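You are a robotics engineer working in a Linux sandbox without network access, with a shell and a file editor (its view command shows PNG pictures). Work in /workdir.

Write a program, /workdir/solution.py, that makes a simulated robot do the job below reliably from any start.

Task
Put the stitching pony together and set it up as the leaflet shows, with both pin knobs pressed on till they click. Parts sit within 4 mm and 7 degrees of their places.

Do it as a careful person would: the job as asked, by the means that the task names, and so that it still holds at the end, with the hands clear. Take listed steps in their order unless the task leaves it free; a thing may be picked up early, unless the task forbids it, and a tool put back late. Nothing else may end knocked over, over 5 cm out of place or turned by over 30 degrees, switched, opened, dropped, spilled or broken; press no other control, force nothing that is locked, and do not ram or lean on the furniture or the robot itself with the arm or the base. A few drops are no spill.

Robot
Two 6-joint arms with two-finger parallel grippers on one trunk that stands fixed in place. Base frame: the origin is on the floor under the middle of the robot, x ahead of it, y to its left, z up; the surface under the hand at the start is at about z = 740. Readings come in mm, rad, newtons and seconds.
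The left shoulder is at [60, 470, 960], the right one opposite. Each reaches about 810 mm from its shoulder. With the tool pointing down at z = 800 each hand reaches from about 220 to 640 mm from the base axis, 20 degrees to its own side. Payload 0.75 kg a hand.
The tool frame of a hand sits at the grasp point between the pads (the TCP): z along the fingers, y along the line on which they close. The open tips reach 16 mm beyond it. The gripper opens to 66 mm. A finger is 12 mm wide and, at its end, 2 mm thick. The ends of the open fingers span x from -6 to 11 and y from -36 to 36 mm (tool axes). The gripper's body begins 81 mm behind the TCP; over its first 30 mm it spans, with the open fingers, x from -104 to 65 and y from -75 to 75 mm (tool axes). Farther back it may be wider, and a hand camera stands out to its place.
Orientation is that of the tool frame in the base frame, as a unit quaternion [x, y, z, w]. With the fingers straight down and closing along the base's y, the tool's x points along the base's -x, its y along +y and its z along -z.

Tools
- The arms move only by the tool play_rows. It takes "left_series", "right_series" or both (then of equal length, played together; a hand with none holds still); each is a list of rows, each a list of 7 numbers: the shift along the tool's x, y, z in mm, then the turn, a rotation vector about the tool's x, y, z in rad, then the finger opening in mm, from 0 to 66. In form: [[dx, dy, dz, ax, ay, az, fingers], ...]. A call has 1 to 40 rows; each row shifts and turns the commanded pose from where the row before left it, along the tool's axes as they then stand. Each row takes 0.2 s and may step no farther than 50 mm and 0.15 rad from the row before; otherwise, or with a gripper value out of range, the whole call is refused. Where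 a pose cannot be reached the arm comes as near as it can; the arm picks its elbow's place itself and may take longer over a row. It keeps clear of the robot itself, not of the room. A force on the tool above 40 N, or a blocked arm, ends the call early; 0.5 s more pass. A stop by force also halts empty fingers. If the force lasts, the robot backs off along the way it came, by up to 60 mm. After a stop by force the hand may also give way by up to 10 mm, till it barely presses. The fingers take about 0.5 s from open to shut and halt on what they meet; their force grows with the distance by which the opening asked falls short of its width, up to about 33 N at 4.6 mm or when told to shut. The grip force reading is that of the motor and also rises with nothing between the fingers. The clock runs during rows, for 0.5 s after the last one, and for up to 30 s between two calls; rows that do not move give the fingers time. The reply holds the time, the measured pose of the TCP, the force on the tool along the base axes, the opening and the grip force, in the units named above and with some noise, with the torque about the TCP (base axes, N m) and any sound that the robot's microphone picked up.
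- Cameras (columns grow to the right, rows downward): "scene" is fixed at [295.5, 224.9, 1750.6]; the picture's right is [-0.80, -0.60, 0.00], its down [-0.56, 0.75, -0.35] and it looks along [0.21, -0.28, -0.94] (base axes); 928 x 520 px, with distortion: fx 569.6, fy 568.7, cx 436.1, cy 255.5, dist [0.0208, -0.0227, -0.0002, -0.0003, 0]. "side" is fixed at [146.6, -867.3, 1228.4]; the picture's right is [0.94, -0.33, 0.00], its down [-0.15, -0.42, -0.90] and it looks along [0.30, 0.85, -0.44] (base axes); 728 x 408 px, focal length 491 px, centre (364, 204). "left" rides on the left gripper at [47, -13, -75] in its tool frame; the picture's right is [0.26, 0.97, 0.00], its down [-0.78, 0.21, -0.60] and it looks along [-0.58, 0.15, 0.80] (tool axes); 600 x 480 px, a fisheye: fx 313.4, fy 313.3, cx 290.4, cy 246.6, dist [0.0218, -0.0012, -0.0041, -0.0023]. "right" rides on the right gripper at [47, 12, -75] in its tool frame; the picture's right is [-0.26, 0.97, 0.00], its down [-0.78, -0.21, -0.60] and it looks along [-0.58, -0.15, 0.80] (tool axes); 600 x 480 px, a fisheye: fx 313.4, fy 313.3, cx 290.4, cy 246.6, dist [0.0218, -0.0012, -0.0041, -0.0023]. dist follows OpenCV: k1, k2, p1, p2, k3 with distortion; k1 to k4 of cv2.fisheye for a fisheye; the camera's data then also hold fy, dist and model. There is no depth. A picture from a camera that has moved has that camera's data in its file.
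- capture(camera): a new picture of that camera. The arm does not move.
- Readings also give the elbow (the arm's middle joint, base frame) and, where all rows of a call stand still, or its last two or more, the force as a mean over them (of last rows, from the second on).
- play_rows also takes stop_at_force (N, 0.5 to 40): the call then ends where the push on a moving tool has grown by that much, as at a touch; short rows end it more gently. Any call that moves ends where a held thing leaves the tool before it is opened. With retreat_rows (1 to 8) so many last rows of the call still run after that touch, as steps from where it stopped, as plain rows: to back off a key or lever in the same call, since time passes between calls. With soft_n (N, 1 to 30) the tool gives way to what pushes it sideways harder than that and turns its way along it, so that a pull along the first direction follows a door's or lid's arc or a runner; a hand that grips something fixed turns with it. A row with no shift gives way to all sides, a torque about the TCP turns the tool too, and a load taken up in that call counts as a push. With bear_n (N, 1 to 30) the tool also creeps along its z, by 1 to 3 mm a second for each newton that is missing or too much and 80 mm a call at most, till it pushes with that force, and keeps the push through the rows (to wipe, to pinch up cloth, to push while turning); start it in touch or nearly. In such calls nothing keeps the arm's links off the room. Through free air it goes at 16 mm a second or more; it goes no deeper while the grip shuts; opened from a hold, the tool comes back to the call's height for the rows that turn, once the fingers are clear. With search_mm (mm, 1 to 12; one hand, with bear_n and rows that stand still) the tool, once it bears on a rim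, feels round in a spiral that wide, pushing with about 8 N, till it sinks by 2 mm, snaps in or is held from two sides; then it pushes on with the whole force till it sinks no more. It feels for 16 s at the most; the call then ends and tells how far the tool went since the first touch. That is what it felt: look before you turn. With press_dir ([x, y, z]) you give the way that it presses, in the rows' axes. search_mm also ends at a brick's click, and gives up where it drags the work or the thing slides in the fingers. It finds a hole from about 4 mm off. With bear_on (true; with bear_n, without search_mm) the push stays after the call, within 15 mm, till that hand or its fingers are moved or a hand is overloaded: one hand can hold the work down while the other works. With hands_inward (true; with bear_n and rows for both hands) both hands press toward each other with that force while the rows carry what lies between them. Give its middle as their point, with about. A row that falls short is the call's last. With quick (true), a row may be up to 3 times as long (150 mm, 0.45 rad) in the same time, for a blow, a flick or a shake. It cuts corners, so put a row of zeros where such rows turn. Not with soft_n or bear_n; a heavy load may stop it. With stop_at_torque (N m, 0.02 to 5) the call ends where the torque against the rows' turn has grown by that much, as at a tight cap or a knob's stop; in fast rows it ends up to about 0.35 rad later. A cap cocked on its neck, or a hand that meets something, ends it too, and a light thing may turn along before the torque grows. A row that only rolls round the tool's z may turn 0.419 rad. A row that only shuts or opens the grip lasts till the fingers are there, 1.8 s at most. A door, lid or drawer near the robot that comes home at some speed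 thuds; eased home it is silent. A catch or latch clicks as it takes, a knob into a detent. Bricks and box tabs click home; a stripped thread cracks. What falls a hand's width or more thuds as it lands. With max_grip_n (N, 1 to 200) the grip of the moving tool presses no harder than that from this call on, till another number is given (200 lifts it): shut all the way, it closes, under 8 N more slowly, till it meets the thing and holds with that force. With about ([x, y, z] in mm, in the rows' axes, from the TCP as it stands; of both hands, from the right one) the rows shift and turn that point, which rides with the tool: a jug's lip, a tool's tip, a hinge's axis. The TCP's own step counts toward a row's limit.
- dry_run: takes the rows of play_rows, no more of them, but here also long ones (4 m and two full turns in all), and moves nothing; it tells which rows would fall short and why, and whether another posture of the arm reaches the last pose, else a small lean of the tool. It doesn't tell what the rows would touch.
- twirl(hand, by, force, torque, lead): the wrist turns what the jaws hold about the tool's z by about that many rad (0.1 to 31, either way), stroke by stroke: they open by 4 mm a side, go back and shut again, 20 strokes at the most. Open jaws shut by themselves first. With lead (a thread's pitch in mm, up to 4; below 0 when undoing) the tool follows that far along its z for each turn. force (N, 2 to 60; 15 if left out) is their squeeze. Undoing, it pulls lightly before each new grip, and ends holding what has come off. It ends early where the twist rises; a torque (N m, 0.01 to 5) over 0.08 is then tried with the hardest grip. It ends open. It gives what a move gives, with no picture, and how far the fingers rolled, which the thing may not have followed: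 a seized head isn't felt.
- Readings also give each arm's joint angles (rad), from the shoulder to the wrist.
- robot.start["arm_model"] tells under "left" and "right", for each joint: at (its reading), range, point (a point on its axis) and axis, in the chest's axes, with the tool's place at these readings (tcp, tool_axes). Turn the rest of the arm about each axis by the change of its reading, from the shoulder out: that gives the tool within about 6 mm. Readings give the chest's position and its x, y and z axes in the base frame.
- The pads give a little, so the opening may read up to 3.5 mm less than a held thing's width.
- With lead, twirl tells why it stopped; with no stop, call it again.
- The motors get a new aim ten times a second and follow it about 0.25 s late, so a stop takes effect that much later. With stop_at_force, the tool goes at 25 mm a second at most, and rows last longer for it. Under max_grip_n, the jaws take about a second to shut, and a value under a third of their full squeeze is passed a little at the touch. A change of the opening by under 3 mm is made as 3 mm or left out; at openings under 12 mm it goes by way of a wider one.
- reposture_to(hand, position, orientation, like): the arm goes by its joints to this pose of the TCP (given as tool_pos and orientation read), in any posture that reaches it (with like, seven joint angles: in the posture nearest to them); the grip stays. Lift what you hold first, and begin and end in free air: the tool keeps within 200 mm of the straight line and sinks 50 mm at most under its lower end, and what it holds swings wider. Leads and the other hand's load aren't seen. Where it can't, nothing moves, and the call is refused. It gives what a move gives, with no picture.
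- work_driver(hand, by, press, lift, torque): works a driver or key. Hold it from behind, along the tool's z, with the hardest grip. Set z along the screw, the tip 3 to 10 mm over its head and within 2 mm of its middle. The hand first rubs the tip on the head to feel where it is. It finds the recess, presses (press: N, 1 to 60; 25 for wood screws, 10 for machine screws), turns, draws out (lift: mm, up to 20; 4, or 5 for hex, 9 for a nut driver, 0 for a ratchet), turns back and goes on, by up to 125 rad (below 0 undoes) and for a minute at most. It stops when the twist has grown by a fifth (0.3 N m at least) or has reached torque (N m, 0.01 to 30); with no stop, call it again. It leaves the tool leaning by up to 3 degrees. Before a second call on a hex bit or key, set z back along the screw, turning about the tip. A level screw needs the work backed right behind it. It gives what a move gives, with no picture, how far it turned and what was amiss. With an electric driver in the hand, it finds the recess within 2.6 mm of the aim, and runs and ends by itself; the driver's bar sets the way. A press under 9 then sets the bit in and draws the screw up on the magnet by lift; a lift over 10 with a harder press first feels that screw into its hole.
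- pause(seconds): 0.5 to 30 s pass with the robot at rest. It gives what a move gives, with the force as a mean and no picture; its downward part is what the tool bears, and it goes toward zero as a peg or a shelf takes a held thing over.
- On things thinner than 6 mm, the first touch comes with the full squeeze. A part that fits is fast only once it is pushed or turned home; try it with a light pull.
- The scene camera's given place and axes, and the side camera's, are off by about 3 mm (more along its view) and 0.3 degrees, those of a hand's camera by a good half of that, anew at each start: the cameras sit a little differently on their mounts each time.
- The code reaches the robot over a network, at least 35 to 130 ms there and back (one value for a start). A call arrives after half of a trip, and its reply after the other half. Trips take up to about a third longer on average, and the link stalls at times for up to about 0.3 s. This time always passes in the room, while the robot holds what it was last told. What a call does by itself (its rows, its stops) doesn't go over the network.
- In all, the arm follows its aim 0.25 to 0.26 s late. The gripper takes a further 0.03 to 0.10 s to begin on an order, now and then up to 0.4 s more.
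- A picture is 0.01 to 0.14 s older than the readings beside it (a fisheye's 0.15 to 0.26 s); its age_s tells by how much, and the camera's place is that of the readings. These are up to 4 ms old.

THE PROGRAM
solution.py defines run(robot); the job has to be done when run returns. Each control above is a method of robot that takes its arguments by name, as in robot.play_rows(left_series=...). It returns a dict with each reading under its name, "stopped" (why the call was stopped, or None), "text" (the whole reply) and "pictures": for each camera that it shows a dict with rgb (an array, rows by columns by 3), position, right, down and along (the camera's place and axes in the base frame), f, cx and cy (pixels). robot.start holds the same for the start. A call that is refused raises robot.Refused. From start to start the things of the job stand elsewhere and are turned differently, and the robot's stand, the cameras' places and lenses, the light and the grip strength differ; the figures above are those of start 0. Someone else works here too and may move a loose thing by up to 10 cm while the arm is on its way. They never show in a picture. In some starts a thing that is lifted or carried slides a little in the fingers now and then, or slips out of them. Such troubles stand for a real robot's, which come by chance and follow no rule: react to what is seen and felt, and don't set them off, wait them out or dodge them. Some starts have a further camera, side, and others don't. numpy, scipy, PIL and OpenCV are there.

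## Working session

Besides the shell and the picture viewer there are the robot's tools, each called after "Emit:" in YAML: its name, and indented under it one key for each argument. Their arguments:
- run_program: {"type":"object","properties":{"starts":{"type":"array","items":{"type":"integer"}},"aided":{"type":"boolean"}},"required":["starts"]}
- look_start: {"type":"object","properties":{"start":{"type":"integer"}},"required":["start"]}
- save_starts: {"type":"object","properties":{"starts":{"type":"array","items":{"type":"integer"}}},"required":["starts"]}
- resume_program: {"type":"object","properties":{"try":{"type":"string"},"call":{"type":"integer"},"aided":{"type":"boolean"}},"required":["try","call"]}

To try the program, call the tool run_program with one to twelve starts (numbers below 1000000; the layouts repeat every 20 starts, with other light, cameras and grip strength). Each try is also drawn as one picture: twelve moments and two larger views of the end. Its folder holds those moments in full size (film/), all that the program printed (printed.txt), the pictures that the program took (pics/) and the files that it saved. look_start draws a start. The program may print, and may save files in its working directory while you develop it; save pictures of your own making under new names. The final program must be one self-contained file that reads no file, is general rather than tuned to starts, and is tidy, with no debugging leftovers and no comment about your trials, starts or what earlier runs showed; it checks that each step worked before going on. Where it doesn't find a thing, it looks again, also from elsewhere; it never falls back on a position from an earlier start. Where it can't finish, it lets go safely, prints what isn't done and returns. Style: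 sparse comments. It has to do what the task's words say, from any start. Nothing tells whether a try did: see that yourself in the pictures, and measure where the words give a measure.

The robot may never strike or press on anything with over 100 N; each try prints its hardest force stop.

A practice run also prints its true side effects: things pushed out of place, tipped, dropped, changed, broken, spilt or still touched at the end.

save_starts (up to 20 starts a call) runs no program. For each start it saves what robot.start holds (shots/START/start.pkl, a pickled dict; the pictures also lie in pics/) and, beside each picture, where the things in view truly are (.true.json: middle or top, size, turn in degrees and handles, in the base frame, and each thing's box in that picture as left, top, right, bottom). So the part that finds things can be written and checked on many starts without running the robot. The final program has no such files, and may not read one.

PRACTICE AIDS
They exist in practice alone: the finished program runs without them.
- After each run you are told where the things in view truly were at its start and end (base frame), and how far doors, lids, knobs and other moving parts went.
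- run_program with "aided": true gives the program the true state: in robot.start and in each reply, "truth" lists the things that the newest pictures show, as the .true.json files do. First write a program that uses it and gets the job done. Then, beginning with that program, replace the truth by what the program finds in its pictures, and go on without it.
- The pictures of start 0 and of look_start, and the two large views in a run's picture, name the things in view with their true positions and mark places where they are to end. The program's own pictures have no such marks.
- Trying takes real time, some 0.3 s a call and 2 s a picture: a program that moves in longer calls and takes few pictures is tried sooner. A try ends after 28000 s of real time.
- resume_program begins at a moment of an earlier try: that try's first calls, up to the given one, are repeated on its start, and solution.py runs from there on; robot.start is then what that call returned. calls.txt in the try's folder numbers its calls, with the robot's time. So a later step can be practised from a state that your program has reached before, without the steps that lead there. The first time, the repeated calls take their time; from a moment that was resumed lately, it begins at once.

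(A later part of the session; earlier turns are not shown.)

View /workdir/v/a.png

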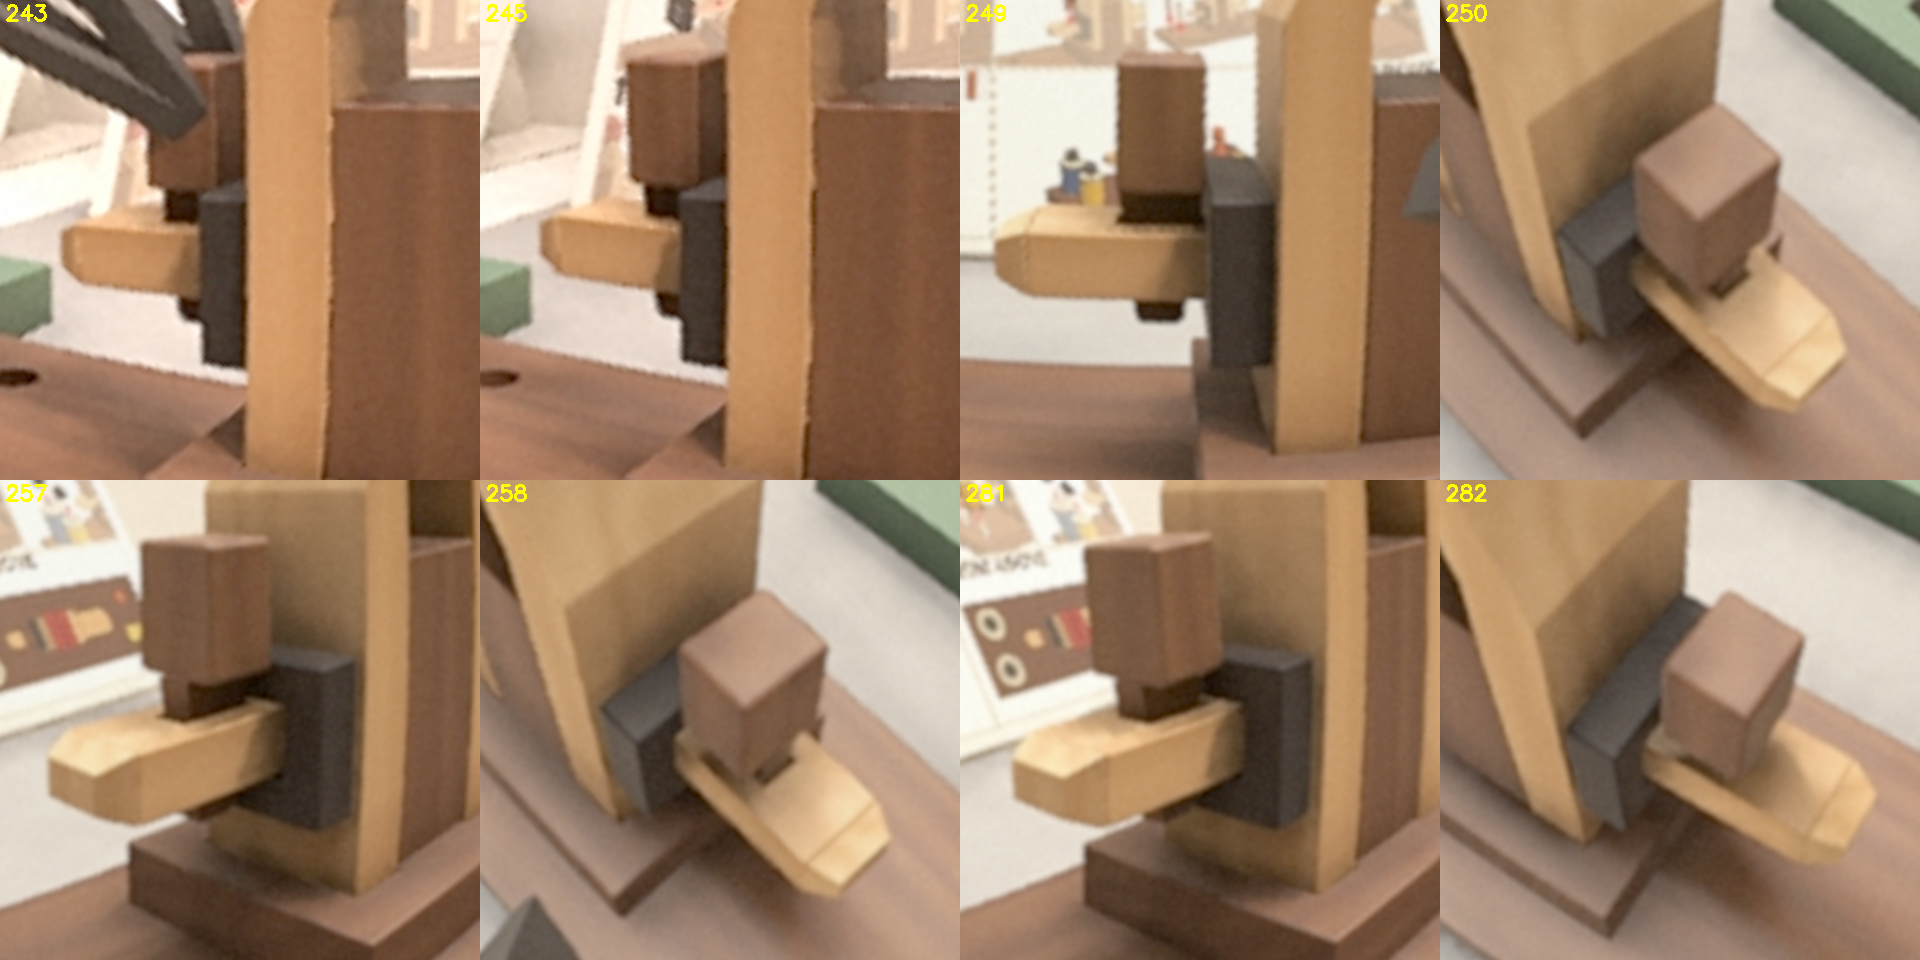

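```bash
cd /workdir; wc -l src/*.py; ls dev runs
```

```text
   321 src/a_geom.py
   166 src/b_parts.py
   103 src/c_robot.py
   144 src/d_view.py
   189 src/e_fit.py
   320 src/f_world.py
   262 src/g_find.py
   189 src/h_arm.py
   241 src/i_plan.py
   151 src/j_route.py
   135 src/k_look.py
   337 src/l_handle.py
   263 src/z_main.py
  2821 total
dev:
F.sh
L.sh
P.py
__pycache__
armfit.py
ba.py
body.pkl
build.py
cfg.json
col.py
col2.py
col3.py
colours.pkl
ed.py
exp_body.py
exp_grasp.py
exp_leaf.py
exp_step.py
f1.py
f2.py
f3.py
fit1.py
fit2.py
fit3.py
fit4.py
fit5.py
fit6.py
fitfinger.py
fric.py
init.pkl
kin.py
par.py
rows.pkl
show.py
snap0.pkl
st2.pkl
st3.pkl
st4.pkl
st5.pkl
st6.pkl
sv.py
t1.py
t10.py
t11.py
t12.py
t13.py
t14.py
t15.py
t16.py
t17.py
t18.py
t19.py
t2.py
t20.py
t21.py
t22.py
t23.py
t24.py
t25.py
t26.py
t3.py
t4.py
t5.py
t6.py
t7.py
t8.py
t9.py
w0.pkl
w1.pkl
w10.pkl
w11.pkl
w12.pkl
w13.pkl
w14.pkl
w15.pkl
w16.pkl
w17.pkl
w18.pkl
w19.pkl
w2.pkl
w3.pkl
w4.pkl
w5.pkl
w6.pkl
w7.pkl
w8.pkl
w9.pkl
wrap.py
zoom.py

runs:
002_start0
003_start0
004_start8
005_start8
006_start8
007_start8
008_start0
008_start12
008_start2
009_start0
010_start0
010_start1
010_start2
010_start3
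010_start4
010_start5
010_start6
010_start7
010_start8
010_start9
011_start10
011_start11
011_start12
011_start13
011_start14
011_start15
011_start16
011_start17
011_start18
011_start19
012_start21
012_start8
013_start21
013_start8
014_start8
015_start8
016_start28
016_start8
017_start8
018_start8
019_start21
019_start8
020_start28
020_start3
021_start3
022_start1
022_start10
022_start2
022_start4
023_start0
023_start2
023_start4
023_start7
024_start7
025_start4
026_start4
```

```bash
cd /workdir; cat src/a_geom.py src/b_parts.py
```

```text
"""Assembles the stitching pony: model-based tracking of all parts, regrasp planning, compliant insertion."""
import functools
import itertools
import re

import cv2
import numpy as np
from scipy.sparse.csgraph import dijkstra
from scipy.spatial import ConvexHull, KDTree
from scipy.spatial.transform import Rotation

DEG = np.pi / 180
HANDS = ('left', 'right')
TABLE = 740.0
EX, EY, EZ = np.eye(3)


# ---------------------------------------------------------------- poses

def norm(v, axis=-1):
    return np.linalg.norm(v, axis=axis)


def unit(v):
    v = np.asarray(v, float)
    return v / (np.linalg.norm(v, axis=-1, keepdims=True) + 1e-12)


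def skew(v):
    return np.array([[0, -v[2], v[1]], [v[2], 0, -v[0]], [-v[1], v[0], 0]], float)


def rot(v):
    return cv2.Rodrigues(np.asarray(v, float))[0]


def rotvec(R):
    return Rotation.from_matrix(R[:3, :3]).as_rotvec()


def angle(R):
    return np.arccos(np.clip((np.trace(R[:3, :3]) - 1) / 2, -1, 1))


def rx(a):
    return rot(EX * a)


def ry(a):
    c, s = np.cos(a), np.sin(a)
    return np.array([[c, 0, s], [0, 1, 0], [-s, 0, c]])


def rz(a):
    c, s = np.cos(a), np.sin(a)
    return np.array([[c, -s, 0], [s, c, 0], [0, 0, 1]])


def turn_onto(a, b):
    """The smallest rotation that takes direction a to direction b."""
    a, b = unit(a), unit(b)
    c = np.cross(a, b)
    if norm(c) < 1e-9:
        return np.eye(3) if a @ b > 0 else rot(unit(np.cross(a, [.3, .5, .8])) * np.pi)
    return rot(unit(c) * np.arctan2(norm(c), a @ b))


def pose(p=(0, 0, 0), R=None):
    T = np.eye(4)
    T[:3, 3] = p
    if R is not None:
        T[:3, :3] = R
    return T


def inv(T):
    return pose(-T[:3, :3].T @ T[:3, 3], T[:3, :3].T)


def apply(T, P):
    return np.asarray(P, float) @ T[:3, :3].T + T[:3, 3]


def shifted(T, d):
    return pose(T[:3, 3] + d, T[:3, :3])


def nudge(T, d):
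    """T moved by the shift d[:3] and the turn d[3:], both in its own axes."""
    return T @ pose(d[:3], rot(d[3:]))


def between(A, B):
    D = inv(A) @ B
    return np.r_[D[:3, 3], rotvec(D)]


def blend(A, B, t):
    return nudge(A, between(A, B) * t)


def adjoint(T):
    """Takes a small motion of frame T, in its own axes, to the same motion of the parent frame."""
    A = np.zeros((6, 6))
    A[:3, :3] = A[3:, 3:] = T[:3, :3]
    A[:3, 3:] = skew(T[:3, 3]) @ T[:3, :3]
    return A


# ---------------------------------------------------------------- solids

class Piece:
    """A convex solid; without a material it is cut out of the others."""

    def __init__(self, verts, mat=None):
        self.verts, self.mat = np.array(verts, float), mat
        planes = []
        self.hull = ConvexHull(self.verts)
        for e in self.hull.equations:
            if not any(np.abs(e - q).max() < 1e-5 for q in planes):
                planes.append(e)
        self.planes = np.array(planes)
        on = np.abs(self.verts @ self.planes[:, :3].T + self.planes[:, 3]) < 1e-4
        shared = on.astype(int) @ on.T
        self.edges = [(i, j, *np.flatnonzero(on[i] & on[j])[:2]) for i, j in zip(*np.nonzero(np.triu(shared, 1) >= 2))]


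def span(r):
    return (-r / 2, r / 2) if np.isscalar(r) else r


def box(x, y, z, mat=None):
    return Piece(list(itertools.product(span(x), span(y), span(z))), mat)


def stack(levels, mat=None, axis=2):
    """The hull of rectangles (height, extent, extent) set along an axis."""
    verts = [(a, b, h) for h, u, v in levels for a in span(u) for b in span(v)]
    return Piece(np.roll(verts, axis - 2, axis=1), mat)


def lathe(profile, mat=None, at=(0, 0), sides=28):
    t = np.arange(sides) * 2 * np.pi / sides
    k = 2 / (1 + np.cos(np.pi / sides))
    return Piece([(at[0] + k * r * np.cos(a), at[1] + k * r * np.sin(a), z) for z, r in profile for a in t], mat)


def cylinder(r, z0, z1, mat=None, at=(0, 0)):
    return lathe([(z0, r), (z1, r)], mat, at)


class Shape:
    """Convex pieces less cut-outs, with points sampled along the edges that result."""

    def __init__(self, *pieces, step=1.5):
        self.pieces = pieces
        self.planes = np.vstack([p.planes for p in pieces])
        self.first = np.cumsum([0] + [len(p.planes) for p in pieces[:-1]])
        self.solid = np.array([p.mat is not None for p in pieces])
        self.mats = np.array([-1 if p.mat is None else p.mat for p in pieces])
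        self.verts = np.vstack([p.verts for p in pieces if p.mat is not None])
        self.lo, self.hi = self.verts.min(0), self.verts.max(0)
        self.middle = (self.lo + self.hi) / 2
        self.radius = norm(self.verts - self.middle).max()
        self.hull = self.verts[ConvexHull(self.verts).vertices]
        self._sample_edges(step)
        self._sample_faces()

    def _sample_faces(self, count=1500):
        corners = np.vstack([p.verts[p.hull.simplices] for p in self.pieces])
        normals = np.vstack([p.hull.equations[:, :3] * (-1 if p.mat is None else 1) for p in self.pieces])
        area = np.cumsum(norm(np.cross(corners[:, 1] - corners[:, 0], corners[:, 2] - corners[:, 0]))) / 2
        u = np.arange(count)[:, None] * [.8191725, .6710436, .5497005] % 1 + 1e-6
        k, r = np.searchsorted(area, u[:, 0] * area[-1] * .99999), np.sqrt(u[:, 1])
        P = (corners[k] * np.c_[1 - r, r * (1 - u[:, 2]), r * u[:, 2]][:, :, None]).sum(1)
        keep = (self.distance(P + .1 * normals[k]) > 0) & (self.distance(P - .1 * normals[k]) < 0)
        self.face, self.face_normal, self.area = P[keep], normals[k][keep], area[-1] * keep.mean()
        depth = self._depths(self.face - .1 * self.face_normal)
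        self.face_mat = self.mats[np.where(self.solid, depth, np.inf).argmin(1)]
        self.centre = self.face.mean(0)

    def _sample_edges(self, step):
        rows = []
        for k, p in enumerate(self.pieces):
            sign = 1 if self.solid[k] else -1
            for e, (i, j, f, g) in enumerate(p.edges):
                a, b = p.verts[i], p.verts[j]
                n = max(1, int(norm(b - a) / step))
                for m in range(n):
                    t = (m + .5) / n
                    rows.append([*(a + t * (b - a)), *unit(b - a), *(sign * p.planes[f, :3]), *(sign * p.planes[g, :3]),
                                 norm(b - a) / n, k, e, t])
        rows = np.array(rows)
        P, tangent, n1, n2 = np.split(rows[:, :12], 4, axis=1)
        around = (np.arange(24) + .37) * np.pi / 12
        ring = n1[:, None] * np.cos(around)[:, None] + np.cross(tangent, n1)[:, None] * np.sin(around)[:, None]
        inside = self.distance((P[:, None] + .05 * ring).reshape(-1, 3)).reshape(len(P), 24) < 0
        count = inside.sum(1)
        smooth = (n1 * n2).sum(1) > np.cos(20 * DEG)
        keep = (count > 0) & (count < 24) & (smooth | (count != 12))
        keep[keep] = np.isin(np.arange(keep.sum()), np.unique(P[keep].round(2), axis=0, return_index=True)[1])
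        self.points, self.tangent, self.n1, self.n2 = P[keep], tangent[keep], n1[keep], n2[keep]
        self.origin, self.gap = rows[keep, 13:], rows[keep, 12]
        self.smooth = (smooth & (np.abs(count - 12) <= 2))[keep]
        self.outward = -unit((ring * inside[:, :, None]).sum(1))[keep]
        self.crease = np.abs(count[keep] - 12) * 15
        self.sharpness = np.cos(count[keep] * np.pi / 24)
        self.hollow = count[keep] > 13
        self.rank = (np.arange(keep.sum()) * .6180339887) % 1
        skin = self.points[~self.hollow]
        self.skin = np.vstack([self.hull, skin[np.unique((skin / 3.5).round(), axis=0, return_index=True)[1]]])

    def _depths(self, P):
        return np.maximum.reduceat(P @ self.planes[:, :3].T + self.planes[:, 3], self.first, axis=1)

    def distance(self, P):
        """Signed distance of points from the solid; a lower bound near its edges."""
        d = self._depths(P)
        out = d[:, self.solid].min(1)
        return out if self.solid.all() else np.maximum(out, -d[:, ~self.solid].min(1) + 1e-3)

    def rests(self):
        """The poses, on a floor at height 0, in which it stays."""
        hull, found = ConvexHull(self.hull), []
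        for e in hull.equations:
            if not any(T[2, :3] @ e[:3] < -.999 for T in found):
                T = pose((0, 0, -e[3]), turn_onto(e[:3], -EZ))
                foot, centre = apply(T, self.hull), apply(T, self.centre)
                foot = cv2.convexHull(np.float32(foot[foot[:, 2] < .02, :2]))
                if cv2.pointPolygonTest(foot, (float(centre[0]), float(centre[1])), True) > .03 * centre[2]:
                    found.append(shifted(T, -centre * [1, 1, 0]))
        return found

    def cast(self, origin, dirs):
        """Range and material of the first hit along each ray; inf and -1 for a miss."""
        slope = (dirs @ self.planes[:, :3].T).astype(np.float32)
        slope[np.abs(slope) < 1e-7] = 1e-7
        t = -(self.planes[:, :3] @ origin + self.planes[:, 3]).astype(np.float32) / slope
        enter = np.maximum(np.maximum.reduceat(np.where(slope < 0, t, -1e6), self.first, axis=1), 0)
        leave = np.minimum.reduceat(np.where(slope > 0, t, 1e6), self.first, axis=1)
        hit = enter < leave
        if self.solid.all():
            depth = np.where(hit, enter, np.inf)
            k = depth.argmin(1)
            depth = depth.min(1)
            return depth, np.where(np.isfinite(depth), self.mats[k], -1)
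        depth = np.where(hit, np.where(self.solid, enter, leave), np.inf)
        probe = depth[:, :, None] + .03
        within = (enter[:, None] < probe) & (probe < leave[:, None])
        depth[~within[:, :, self.solid].any(2) | within[:, :, ~self.solid].any(2)] = np.inf
        k, rays = depth.argmin(1), np.arange(len(dirs))
        mat = self.mats[(within[rays, k] & self.solid).argmax(1)]
        depth = depth[rays, k]
        return depth, np.where(np.isfinite(depth), mat, -1)


def cast(bodies, origin, dirs):
    """Range, body number and material that rays meet first among (shape, pose) pairs."""
    depth, who, mat = np.full(len(dirs), np.inf), np.full(len(dirs), -1), np.full(len(dirs), -1)
    for k, (shape, T) in enumerate(bodies):
        to = apply(T, shape.middle) - origin
        reach = to @ to - shape.radius ** 2
        rays = np.flatnonzero(dirs @ to > np.sqrt(reach)) if reach > 0 else np.arange(len(dirs))
        if len(rays):
            d, m = shape.cast(apply(inv(T), origin), dirs[rays] @ T[:3, :3])
            nearer = d < depth[rays]
            rays = rays[nearer]
            depth[rays], who[rays], mat[rays] = d[nearer], k, m[nearer]
    return depth, who, mat


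# ---------------------------------------------------------------- lenses

class Lens:
    def __init__(self, picture):
        self.f = np.array([picture['f'], picture.get('fy', picture['f'])], float)
        self.c = np.array([picture['cx'], picture['cy']], float)
        self.k = np.r_[np.array(picture.get('dist', ()), float), np.zeros(5)][:5]
        self.fisheye = picture.get('model') == 'fisheye'
        self.size = np.array(picture['rgb'].shape[1::-1])
        u, v = np.arange(self.size[0]), np.arange(self.size[1])[:, None]
        self.field = (u > 1) & (u < self.size[0] - 2) & (v > 1) & (v < self.size[1] - 2)
        if self.fisheye:
            self.field &= np.hypot(u - self.c[0], v - self.c[1]) < self.f[0]

    def project(self, P):
        k, x, y, z = self.k.tolist(), P[..., 0], P[..., 1], P[..., 2]
        if self.fisheye:
            r = np.sqrt(x * x + y * y) + 1e-6
            a = np.minimum(np.arctan2(r, z), 1.45)
            s = a * a
            g = a * (1 + s * (k[0] + s * (k[1] + s * (k[2] + s * k[3])))) / r
            x, y = x * g, y * g
        else:
            x, y = x / np.maximum(z, 1.), y / np.maximum(z, 1.)
            s = np.minimum(x * x + y * y, 1.5)
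            g = 1 + s * (k[0] + s * (k[1] + s * k[4])) + 2 * (k[2] * y + k[3] * x)
            x, y = x * g + k[3] * s, y * g + k[2] * s
        return np.stack([x * float(self.f[0]) + float(self.c[0]), y * float(self.f[1]) + float(self.c[1])], -1)

    def rays(self, pixels):
        k, m = self.k, (np.asarray(pixels, float).reshape(-1, 2) - self.c) / self.f
        if self.fisheye:
            r = a = np.minimum(norm(m), 1.35) + 1e-9
            for _ in range(4):
                s = a * a
                a = r / (1 + s * (k[0] + s * (k[1] + s * (k[2] + s * k[3]))))
            return np.c_[unit(m) * np.sin(a)[:, None], np.cos(a)]
        P = np.c_[m, np.ones(len(m))]
        for _ in range(4):
            P[:, :2] += m - (self.project(P) - self.c) / self.f
        return unit(P)

    def sees(self, pixels, margin=3):
        ok = ((pixels >= margin) & (pixels < self.size - 1 - margin)).all(-1)
        return ok & (norm((pixels - self.c) / self.f) < 1.0) if self.fisheye else ok


def camera_pose(picture):
    u, _, vt = np.linalg.svd(np.array([picture['right'], picture['down'], picture['along']], float).T)
    return pose(picture['position'], u @ vt)
# ---------------------------------------------------------------- the kit

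WALNUT, BEECH, RED, BLACK, STEEL, CREAM, BLUE, GOLD, ORANGE, YELLOW, GREEN, BENCH = range(12)

# Clouds of (r, b, g) = log of (red/green, blue/green, green) against the bench: mean, spread, slopes r:g, b:g, b:r.
COLOURS = {
    WALNUT: [((.32, -.23, -1.14), (.07, .04, .24), (-.01, .00, -.88)),
             ((.27, -.15, -.53), (.04, .03, .13), (-.10, -.01, -.84))],
    BEECH: [((.27, -.37, -.50), (.05, .05, .25), (-.05, -.02, -1.11)),
            ((.22, -.30, .07), (.03, .04, .10), (-.07, .02, -.68)),
            ((.12, -.26, .09), (.07, .04, .09), (-.02, .00, -.31))],
    RED: [((.79, -.12, -1.48), (.12, .04, .19), (-.07, .03, -.23)),
          ((.77, -.08, -.80), (.09, .03, .12), (-.41, .01, -.27))],
    BLACK: [((.05, -.03, -1.44), (.04, .04, .22), (-.07, .02, -.35)),
            ((.02, .01, -.80), (.03, .03, .23), (-.05, .02, -.37))],
    CREAM: [((.00, -.04, .31), (.05, .04, .10), (.10, -.19, -.83))],
    BLUE: [((-.22, .34, -1.15), (.08, .04, .15), (.03, -.09, -.68))],
    GOLD: [((.27, -.91, -.63), (.03, .16, .14), (.06, -.09, -4.04))],
    ORANGE: [((.62, -.48, -.84), (.07, .06, .18), (.10, -.07, -1.58)),
             ((.49, -.38, -.24), (.10, .09, .13), (-.41, .19, -.77))],
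    YELLOW: [((.19, -.64, -.41), (.03, .06, .21), (-.03, -.14, -1.25)),
             ((.06, -.45, .25), (.08, .07, .10), (.00, -.16, -1.40))],
    GREEN: [((-.19, -.19, -.73), (.06, .06, .28), (.07, .06, .49)),
            ((-.21, -.16, -.19), (.04, .03, .09), (.01, .00, .33))],
    BENCH: [((.01, -.01, -.48), (.06, .04, .23), (.06, -.06, -.88)),
            ((.00, .00, -.04), (.02, .02, .11), (.01, -.02, -.19))],
}


def about(middle, width):
    return middle - width / 2, middle + width / 2


def grid(x, y, z):
    return np.array(list(itertools.product(np.atleast_1d(x), np.atleast_1d(y), np.atleast_1d(z))), float)


class Kind:
    """A sort of thing: its shape, the half turns that leave it the same, and pinches as (axis, width, middles)."""

    def __init__(self, name, shape, halves=(), pinches=(), turned=False, leans=False):
        self.name, self.shape, self.pinches, self.turned, self.leans = name, shape, pinches, turned, leans
        self.fixture = not pinches
        turns = [np.eye(3)] + [rot(axis * np.pi) for axis in halves]
        self.alike = np.array([self.about_middle(R) for R in turns])
        if turned:
            self.alike = np.array([S @ pose(R=rz(a)) for S in self.alike for a in np.arange(24) * np.pi / 12])
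        self.mats = np.unique(shape.face_mat)
        self.rests = []
        for T in [pose(-shape.centre * [1, 1, 0])] + shape.rests():
            if all((S[:3, :3] @ T[2, :3]) @ U[2, :3] < .985 for U in self.rests for S in self.alike):
                self.rests.append(T)

    def about_middle(self, R):
        return pose(self.shape.middle - R @ self.shape.middle, R)

    def apart(self, A, B):
        """Distance and angle between two poses, allowing for the symmetries."""
        D = inv(A) @ B @ self.alike
        cosine = D[:, 2, 2] if self.turned else (np.trace(D[:, :3, :3], axis1=1, axis2=2) - 1) / 2
        return norm(apply(A, self.shape.middle) - apply(B, self.shape.middle)), np.arccos(np.clip(cosine.max(), -1, 1))


def jaw_section(*corners):
    return Piece([(x, y, z) for x, z in corners for y in span(43.8)], BEECH)


def bar_handle():
    outline = [(31.5, 16.8)] + [(75.5 + 12 * np.sin(a), 4.8 + 12 * np.cos(a)) for a in np.linspace(0, np.pi / 2, 6)]
    return Piece([(x, side * y, z) for x, y in outline for side in (1, -1) for z in (.1, 13.9)], BEECH)


def reel(name, thread):
    shape = Shape(cylinder(19, 0, 3, CREAM), cylinder(17.8, 3, 46, thread), cylinder(19, 46, 49, CREAM),
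                  cylinder(5.5, 0, 49))
    return Kind(name, shape, [EX], [(EY, 37, grid(0, 0, (24.5, 33)))], turned=True)


BASE = Kind('base', Shape(
    box(320, 110, (1.5, 23.8), WALNUT), box(91.4, 71.7, (23.8, 41.6), WALNUT), box(15.5, 31.5, (28.5, 41.6)),
    *[box(about(x, 17.5), 45.5, (13.5, 41.6)) for x in (-24, 24)],
    *[cylinder(7.6, 7.5, 23.8, at=(-128, y)) for y in (-28, 28)],
    cylinder(9.7, 7.5, 23.8, at=(126, 27)), box(about(126, 35.7), about(-26, 23.7), (16.6, 23.8))))
BASE_BY_MORTISES = Kind('base', BASE.shape, [], [(EX, 30.5, grid(0, (-10, 0, 10), (33, 37)))])
SPACER = Kind('spacer', Shape(
    box(31, 43.8, (12, 81.8), WALNUT), box(13.6, 29.7, (.2, 12), WALNUT), box(31, 22, about(48, 16.1))),
    [EZ], [(EY, 43.8, grid((-7, 0, 7), 0, (30, 48, 68))), (EX, 31, grid(0, (-10, 0, 10), (26, 69)))], leans=True)
JAW = Kind('jaw', Shape(
    jaw_section((-8, .6), (8, .6), (8, 112), (-8, 112)), jaw_section((8, 112), (-8, 112), (9, 142), (19.7, 142)),
    jaw_section((9, 142), (19.7, 142), (9, 167.3), (19.7, 167.3)), box(16, 21.9, about(64, 16))),
    [], [(EY, 43.8, np.vstack([grid(0, 0, (20, 45, 65, 85, 105)), [(7, 0, 127), (14.3, 0, 150)]])),
         (EX, 16, grid(0, (-12, 0, 12), (20, 42, 86, 102))), (EX, 10.7, grid(14.3, (-12, 0, 12), 155))], leans=True)
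COVER = Kind('cover', Shape(box(18, 50.5, (0, 22.6), RED), box(12.6, 45.6, (0, 19.3))),
             [EZ], [(EY, 50.5, np.vstack([grid(0, 0, 12), grid((-4, 0, 4), 0, 17)])), (EX, 18, grid(0, (-14, 0, 14), (12, 18)))])
BAR = Kind('draw bar', Shape(
    bar_handle(), stack([(-87.5, 13.7, about(7, 8.4)), (-80.9, 19.8, (0, 14)), (31.5, 19.8, (0, 14))], BEECH, axis=0),
    box((-63.8, -44.3), 9, (0, 14))),
    [EX], [(EY, 33.6, grid((42, 56, 70), 0, 7)), (EY, 19.8, grid((-25, 0, 20), 0, 7)),
           (EZ, 13.8, grid((45, 72), (-8, 0, 8), 7))])
WASHER = Kind('washer', Shape(box(11.8, 39.6, (0, 33.6), BLACK), box(11.8, 22.4, about(16.8, 16.3))),
              [EX, EY, EZ], [(EY, 39.6, grid((-2, 0), 0, (16.8, 24))), (EX, 11.8, grid(0, (-10, 0, 10), 29)),
                             (EZ, 33.6, grid(0, (0, 10), 16.8))])
WEDGE = Kind('wedge', Shape(box(16.8, 19.6, (30.2, 55.6), WALNUT), stack([(0, 9, 8), (30.2, 17.2, 8)], WALNUT)),
             [EZ], [(EY, 19.6, grid(0, 0, (41, 47))), (EX, 16.8, grid(0, 0, (41, 47)))])
PIN = Kind('reel pin', Shape(cylinder(7, 0, 16, STEEL), lathe([(16, 4.95), (75.8, 4.95), (77.3, 3.45)], STEEL)),
           [], [(EY, 9.9, grid(0, 0, (36, 50, 64)))], turned=True)
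BLUE_REEL, GOLD_REEL = reel('blue reel', BLUE), reel('gold reel', GOLD)
KNOB = Kind('knob', Shape(lathe([(0, 10.45), (12.7, 10.45), (16.4, 8.3), (18, 2)], BLACK), cylinder(5.2, 0, 11)),
            [], [(EY, 20.9, grid(0, 0, (8, 11)))], turned=True)
NEEDLE_CASE = Kind('needle case', Shape(lathe([(0, 8.9), (59.8, 8.9), (62, 7.5)], ORANGE)),
                   [], [(EY, 17.8, grid(0, 0, (34, 48)))], turned=True)
WAX = Kind('beeswax', Shape(box(33.5, 21.5, (0, 23.4), YELLOW)),
           [EX, EY, EZ], [(EY, 21.5, grid(0, 0, (12, 17))), (EX, 33.5, grid(0, 0, (12, 17))),
                          (EZ, 23.4, grid(0, (0, 5), 11.7))])
RACK = Kind('rack', Shape(box(230, 71.7, (0, 24), GREEN),
                          *[box(about(x, w), 18.3, (7, 24)) for x, w in ((78, 46.3), (0, 46.3), (-78, 32.3))]))
TRAY = Kind('pin tray', Shape(box(190, 52, (0, 24), GREEN), box(about(72, 15.3), 9.7, (7, 24)),
                              *[cylinder(r, 7, 24, at=(x, 0)) for x, r in ((-72, 8), (-26, 8), (22, 10))]))
TRAY_PINS = (pose((-72, 0, 7)), pose((-26, 0, 7)))
UNKNOWN = Shape(cylinder(90, 0, 120, BLACK), step=8)
LEAFLET = Kind('leaflet', Shape(stack([(3, (0, 4), 420), (263, (147, 151), 420)], CREAM), step=4))


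class Seat:
    """Where a part goes in its holder; it comes in over the travel against out, and is guided by its host."""

    def __init__(self, holder, kind, T, travel, host=None, out=EZ, force=9., straddle=0., shorts=()):
        self.holder, self.kind, self.T, self.travel, self.host, self.out = holder, kind, T, travel, host, unit(out)
        self.force, self.straddle, self.shorts, self.upright = force, straddle, shorts, self.out[2] > .9
        self.thing, self.clicked, self.troubles, self.mends = None, kind is not KNOB, 0, 0

    @property
    def outward(self):
        return self.holder.pose[:3, :3] @ self.out

    @property
    def guide(self):
        return self.host.thing if self.host and self.host.thing else self.holder

    def place(self, s=0.):
        """The part's pose in the room when it still has s to go."""
        T = shifted(self.T, self.out * s)
        return self.guide.pose @ (T if self.guide is self.holder else inv(self.host.T) @ T)

    def gauge(self, T):
        """How far a part at T has to go, how far it is off to the side, and by what angle."""
        d = apply(T, self.kind.shape.middle) - apply(self.place(), self.kind.shape.middle)
        return d @ self.outward, norm(np.cross(d, self.outward)), self.kind.apart(self.place(), T)[1]


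def leaflet_steps(base):
    seat = functools.partial(Seat, base)
    jaws = [seat(JAW, pose((-24, 0, 13.6)), 28), seat(JAW, pose((24, 0, 13.6), rz(np.pi)), 28)]
    bar = seat(BAR, pose((.8, 0, 70)), 119, out=EX, force=3, shorts=(20, 45, 70))
    pins = [seat(PIN, pose((-128, y, 8)), 16) for y in (28, -28)]
    return [[seat(SPACER, pose((0, 0, 29.6)), 12)], jaws,
            [seat(COVER, jaw.T @ pose((14.4, 0, 148.2)), 20, jaw) for jaw in jaws], [bar],
            [seat(WASHER, pose((-38.2, 0, 60.2)), 55, bar, -EX, 6, 31, (15, 30))],
            [seat(WEDGE, pose((-54, 0, 53.6)), 30, bar, (-.05, 0, 1), 3)], pins,
            [seat(kind, pin.T @ pose(EZ * 16.3), 61, pin, straddle=22) for kind, pin in zip((BLUE_REEL, GOLD_REEL), pins)],
            [seat(KNOB, pin.T @ pose(EZ * 67.6), 10, pin) for pin in pins],
            [seat(NEEDLE_CASE, pose((126, 27, 7.5)), 16.5), seat(WAX, pose((126, -26, 16.6)), 7.5)]]


def rack_seats(rack):
    return [Seat(rack, JAW, pose((x, 0, 6.4), rz(a * DEG)), 17) for x in (0, 78) for a in (90, -90)]
```

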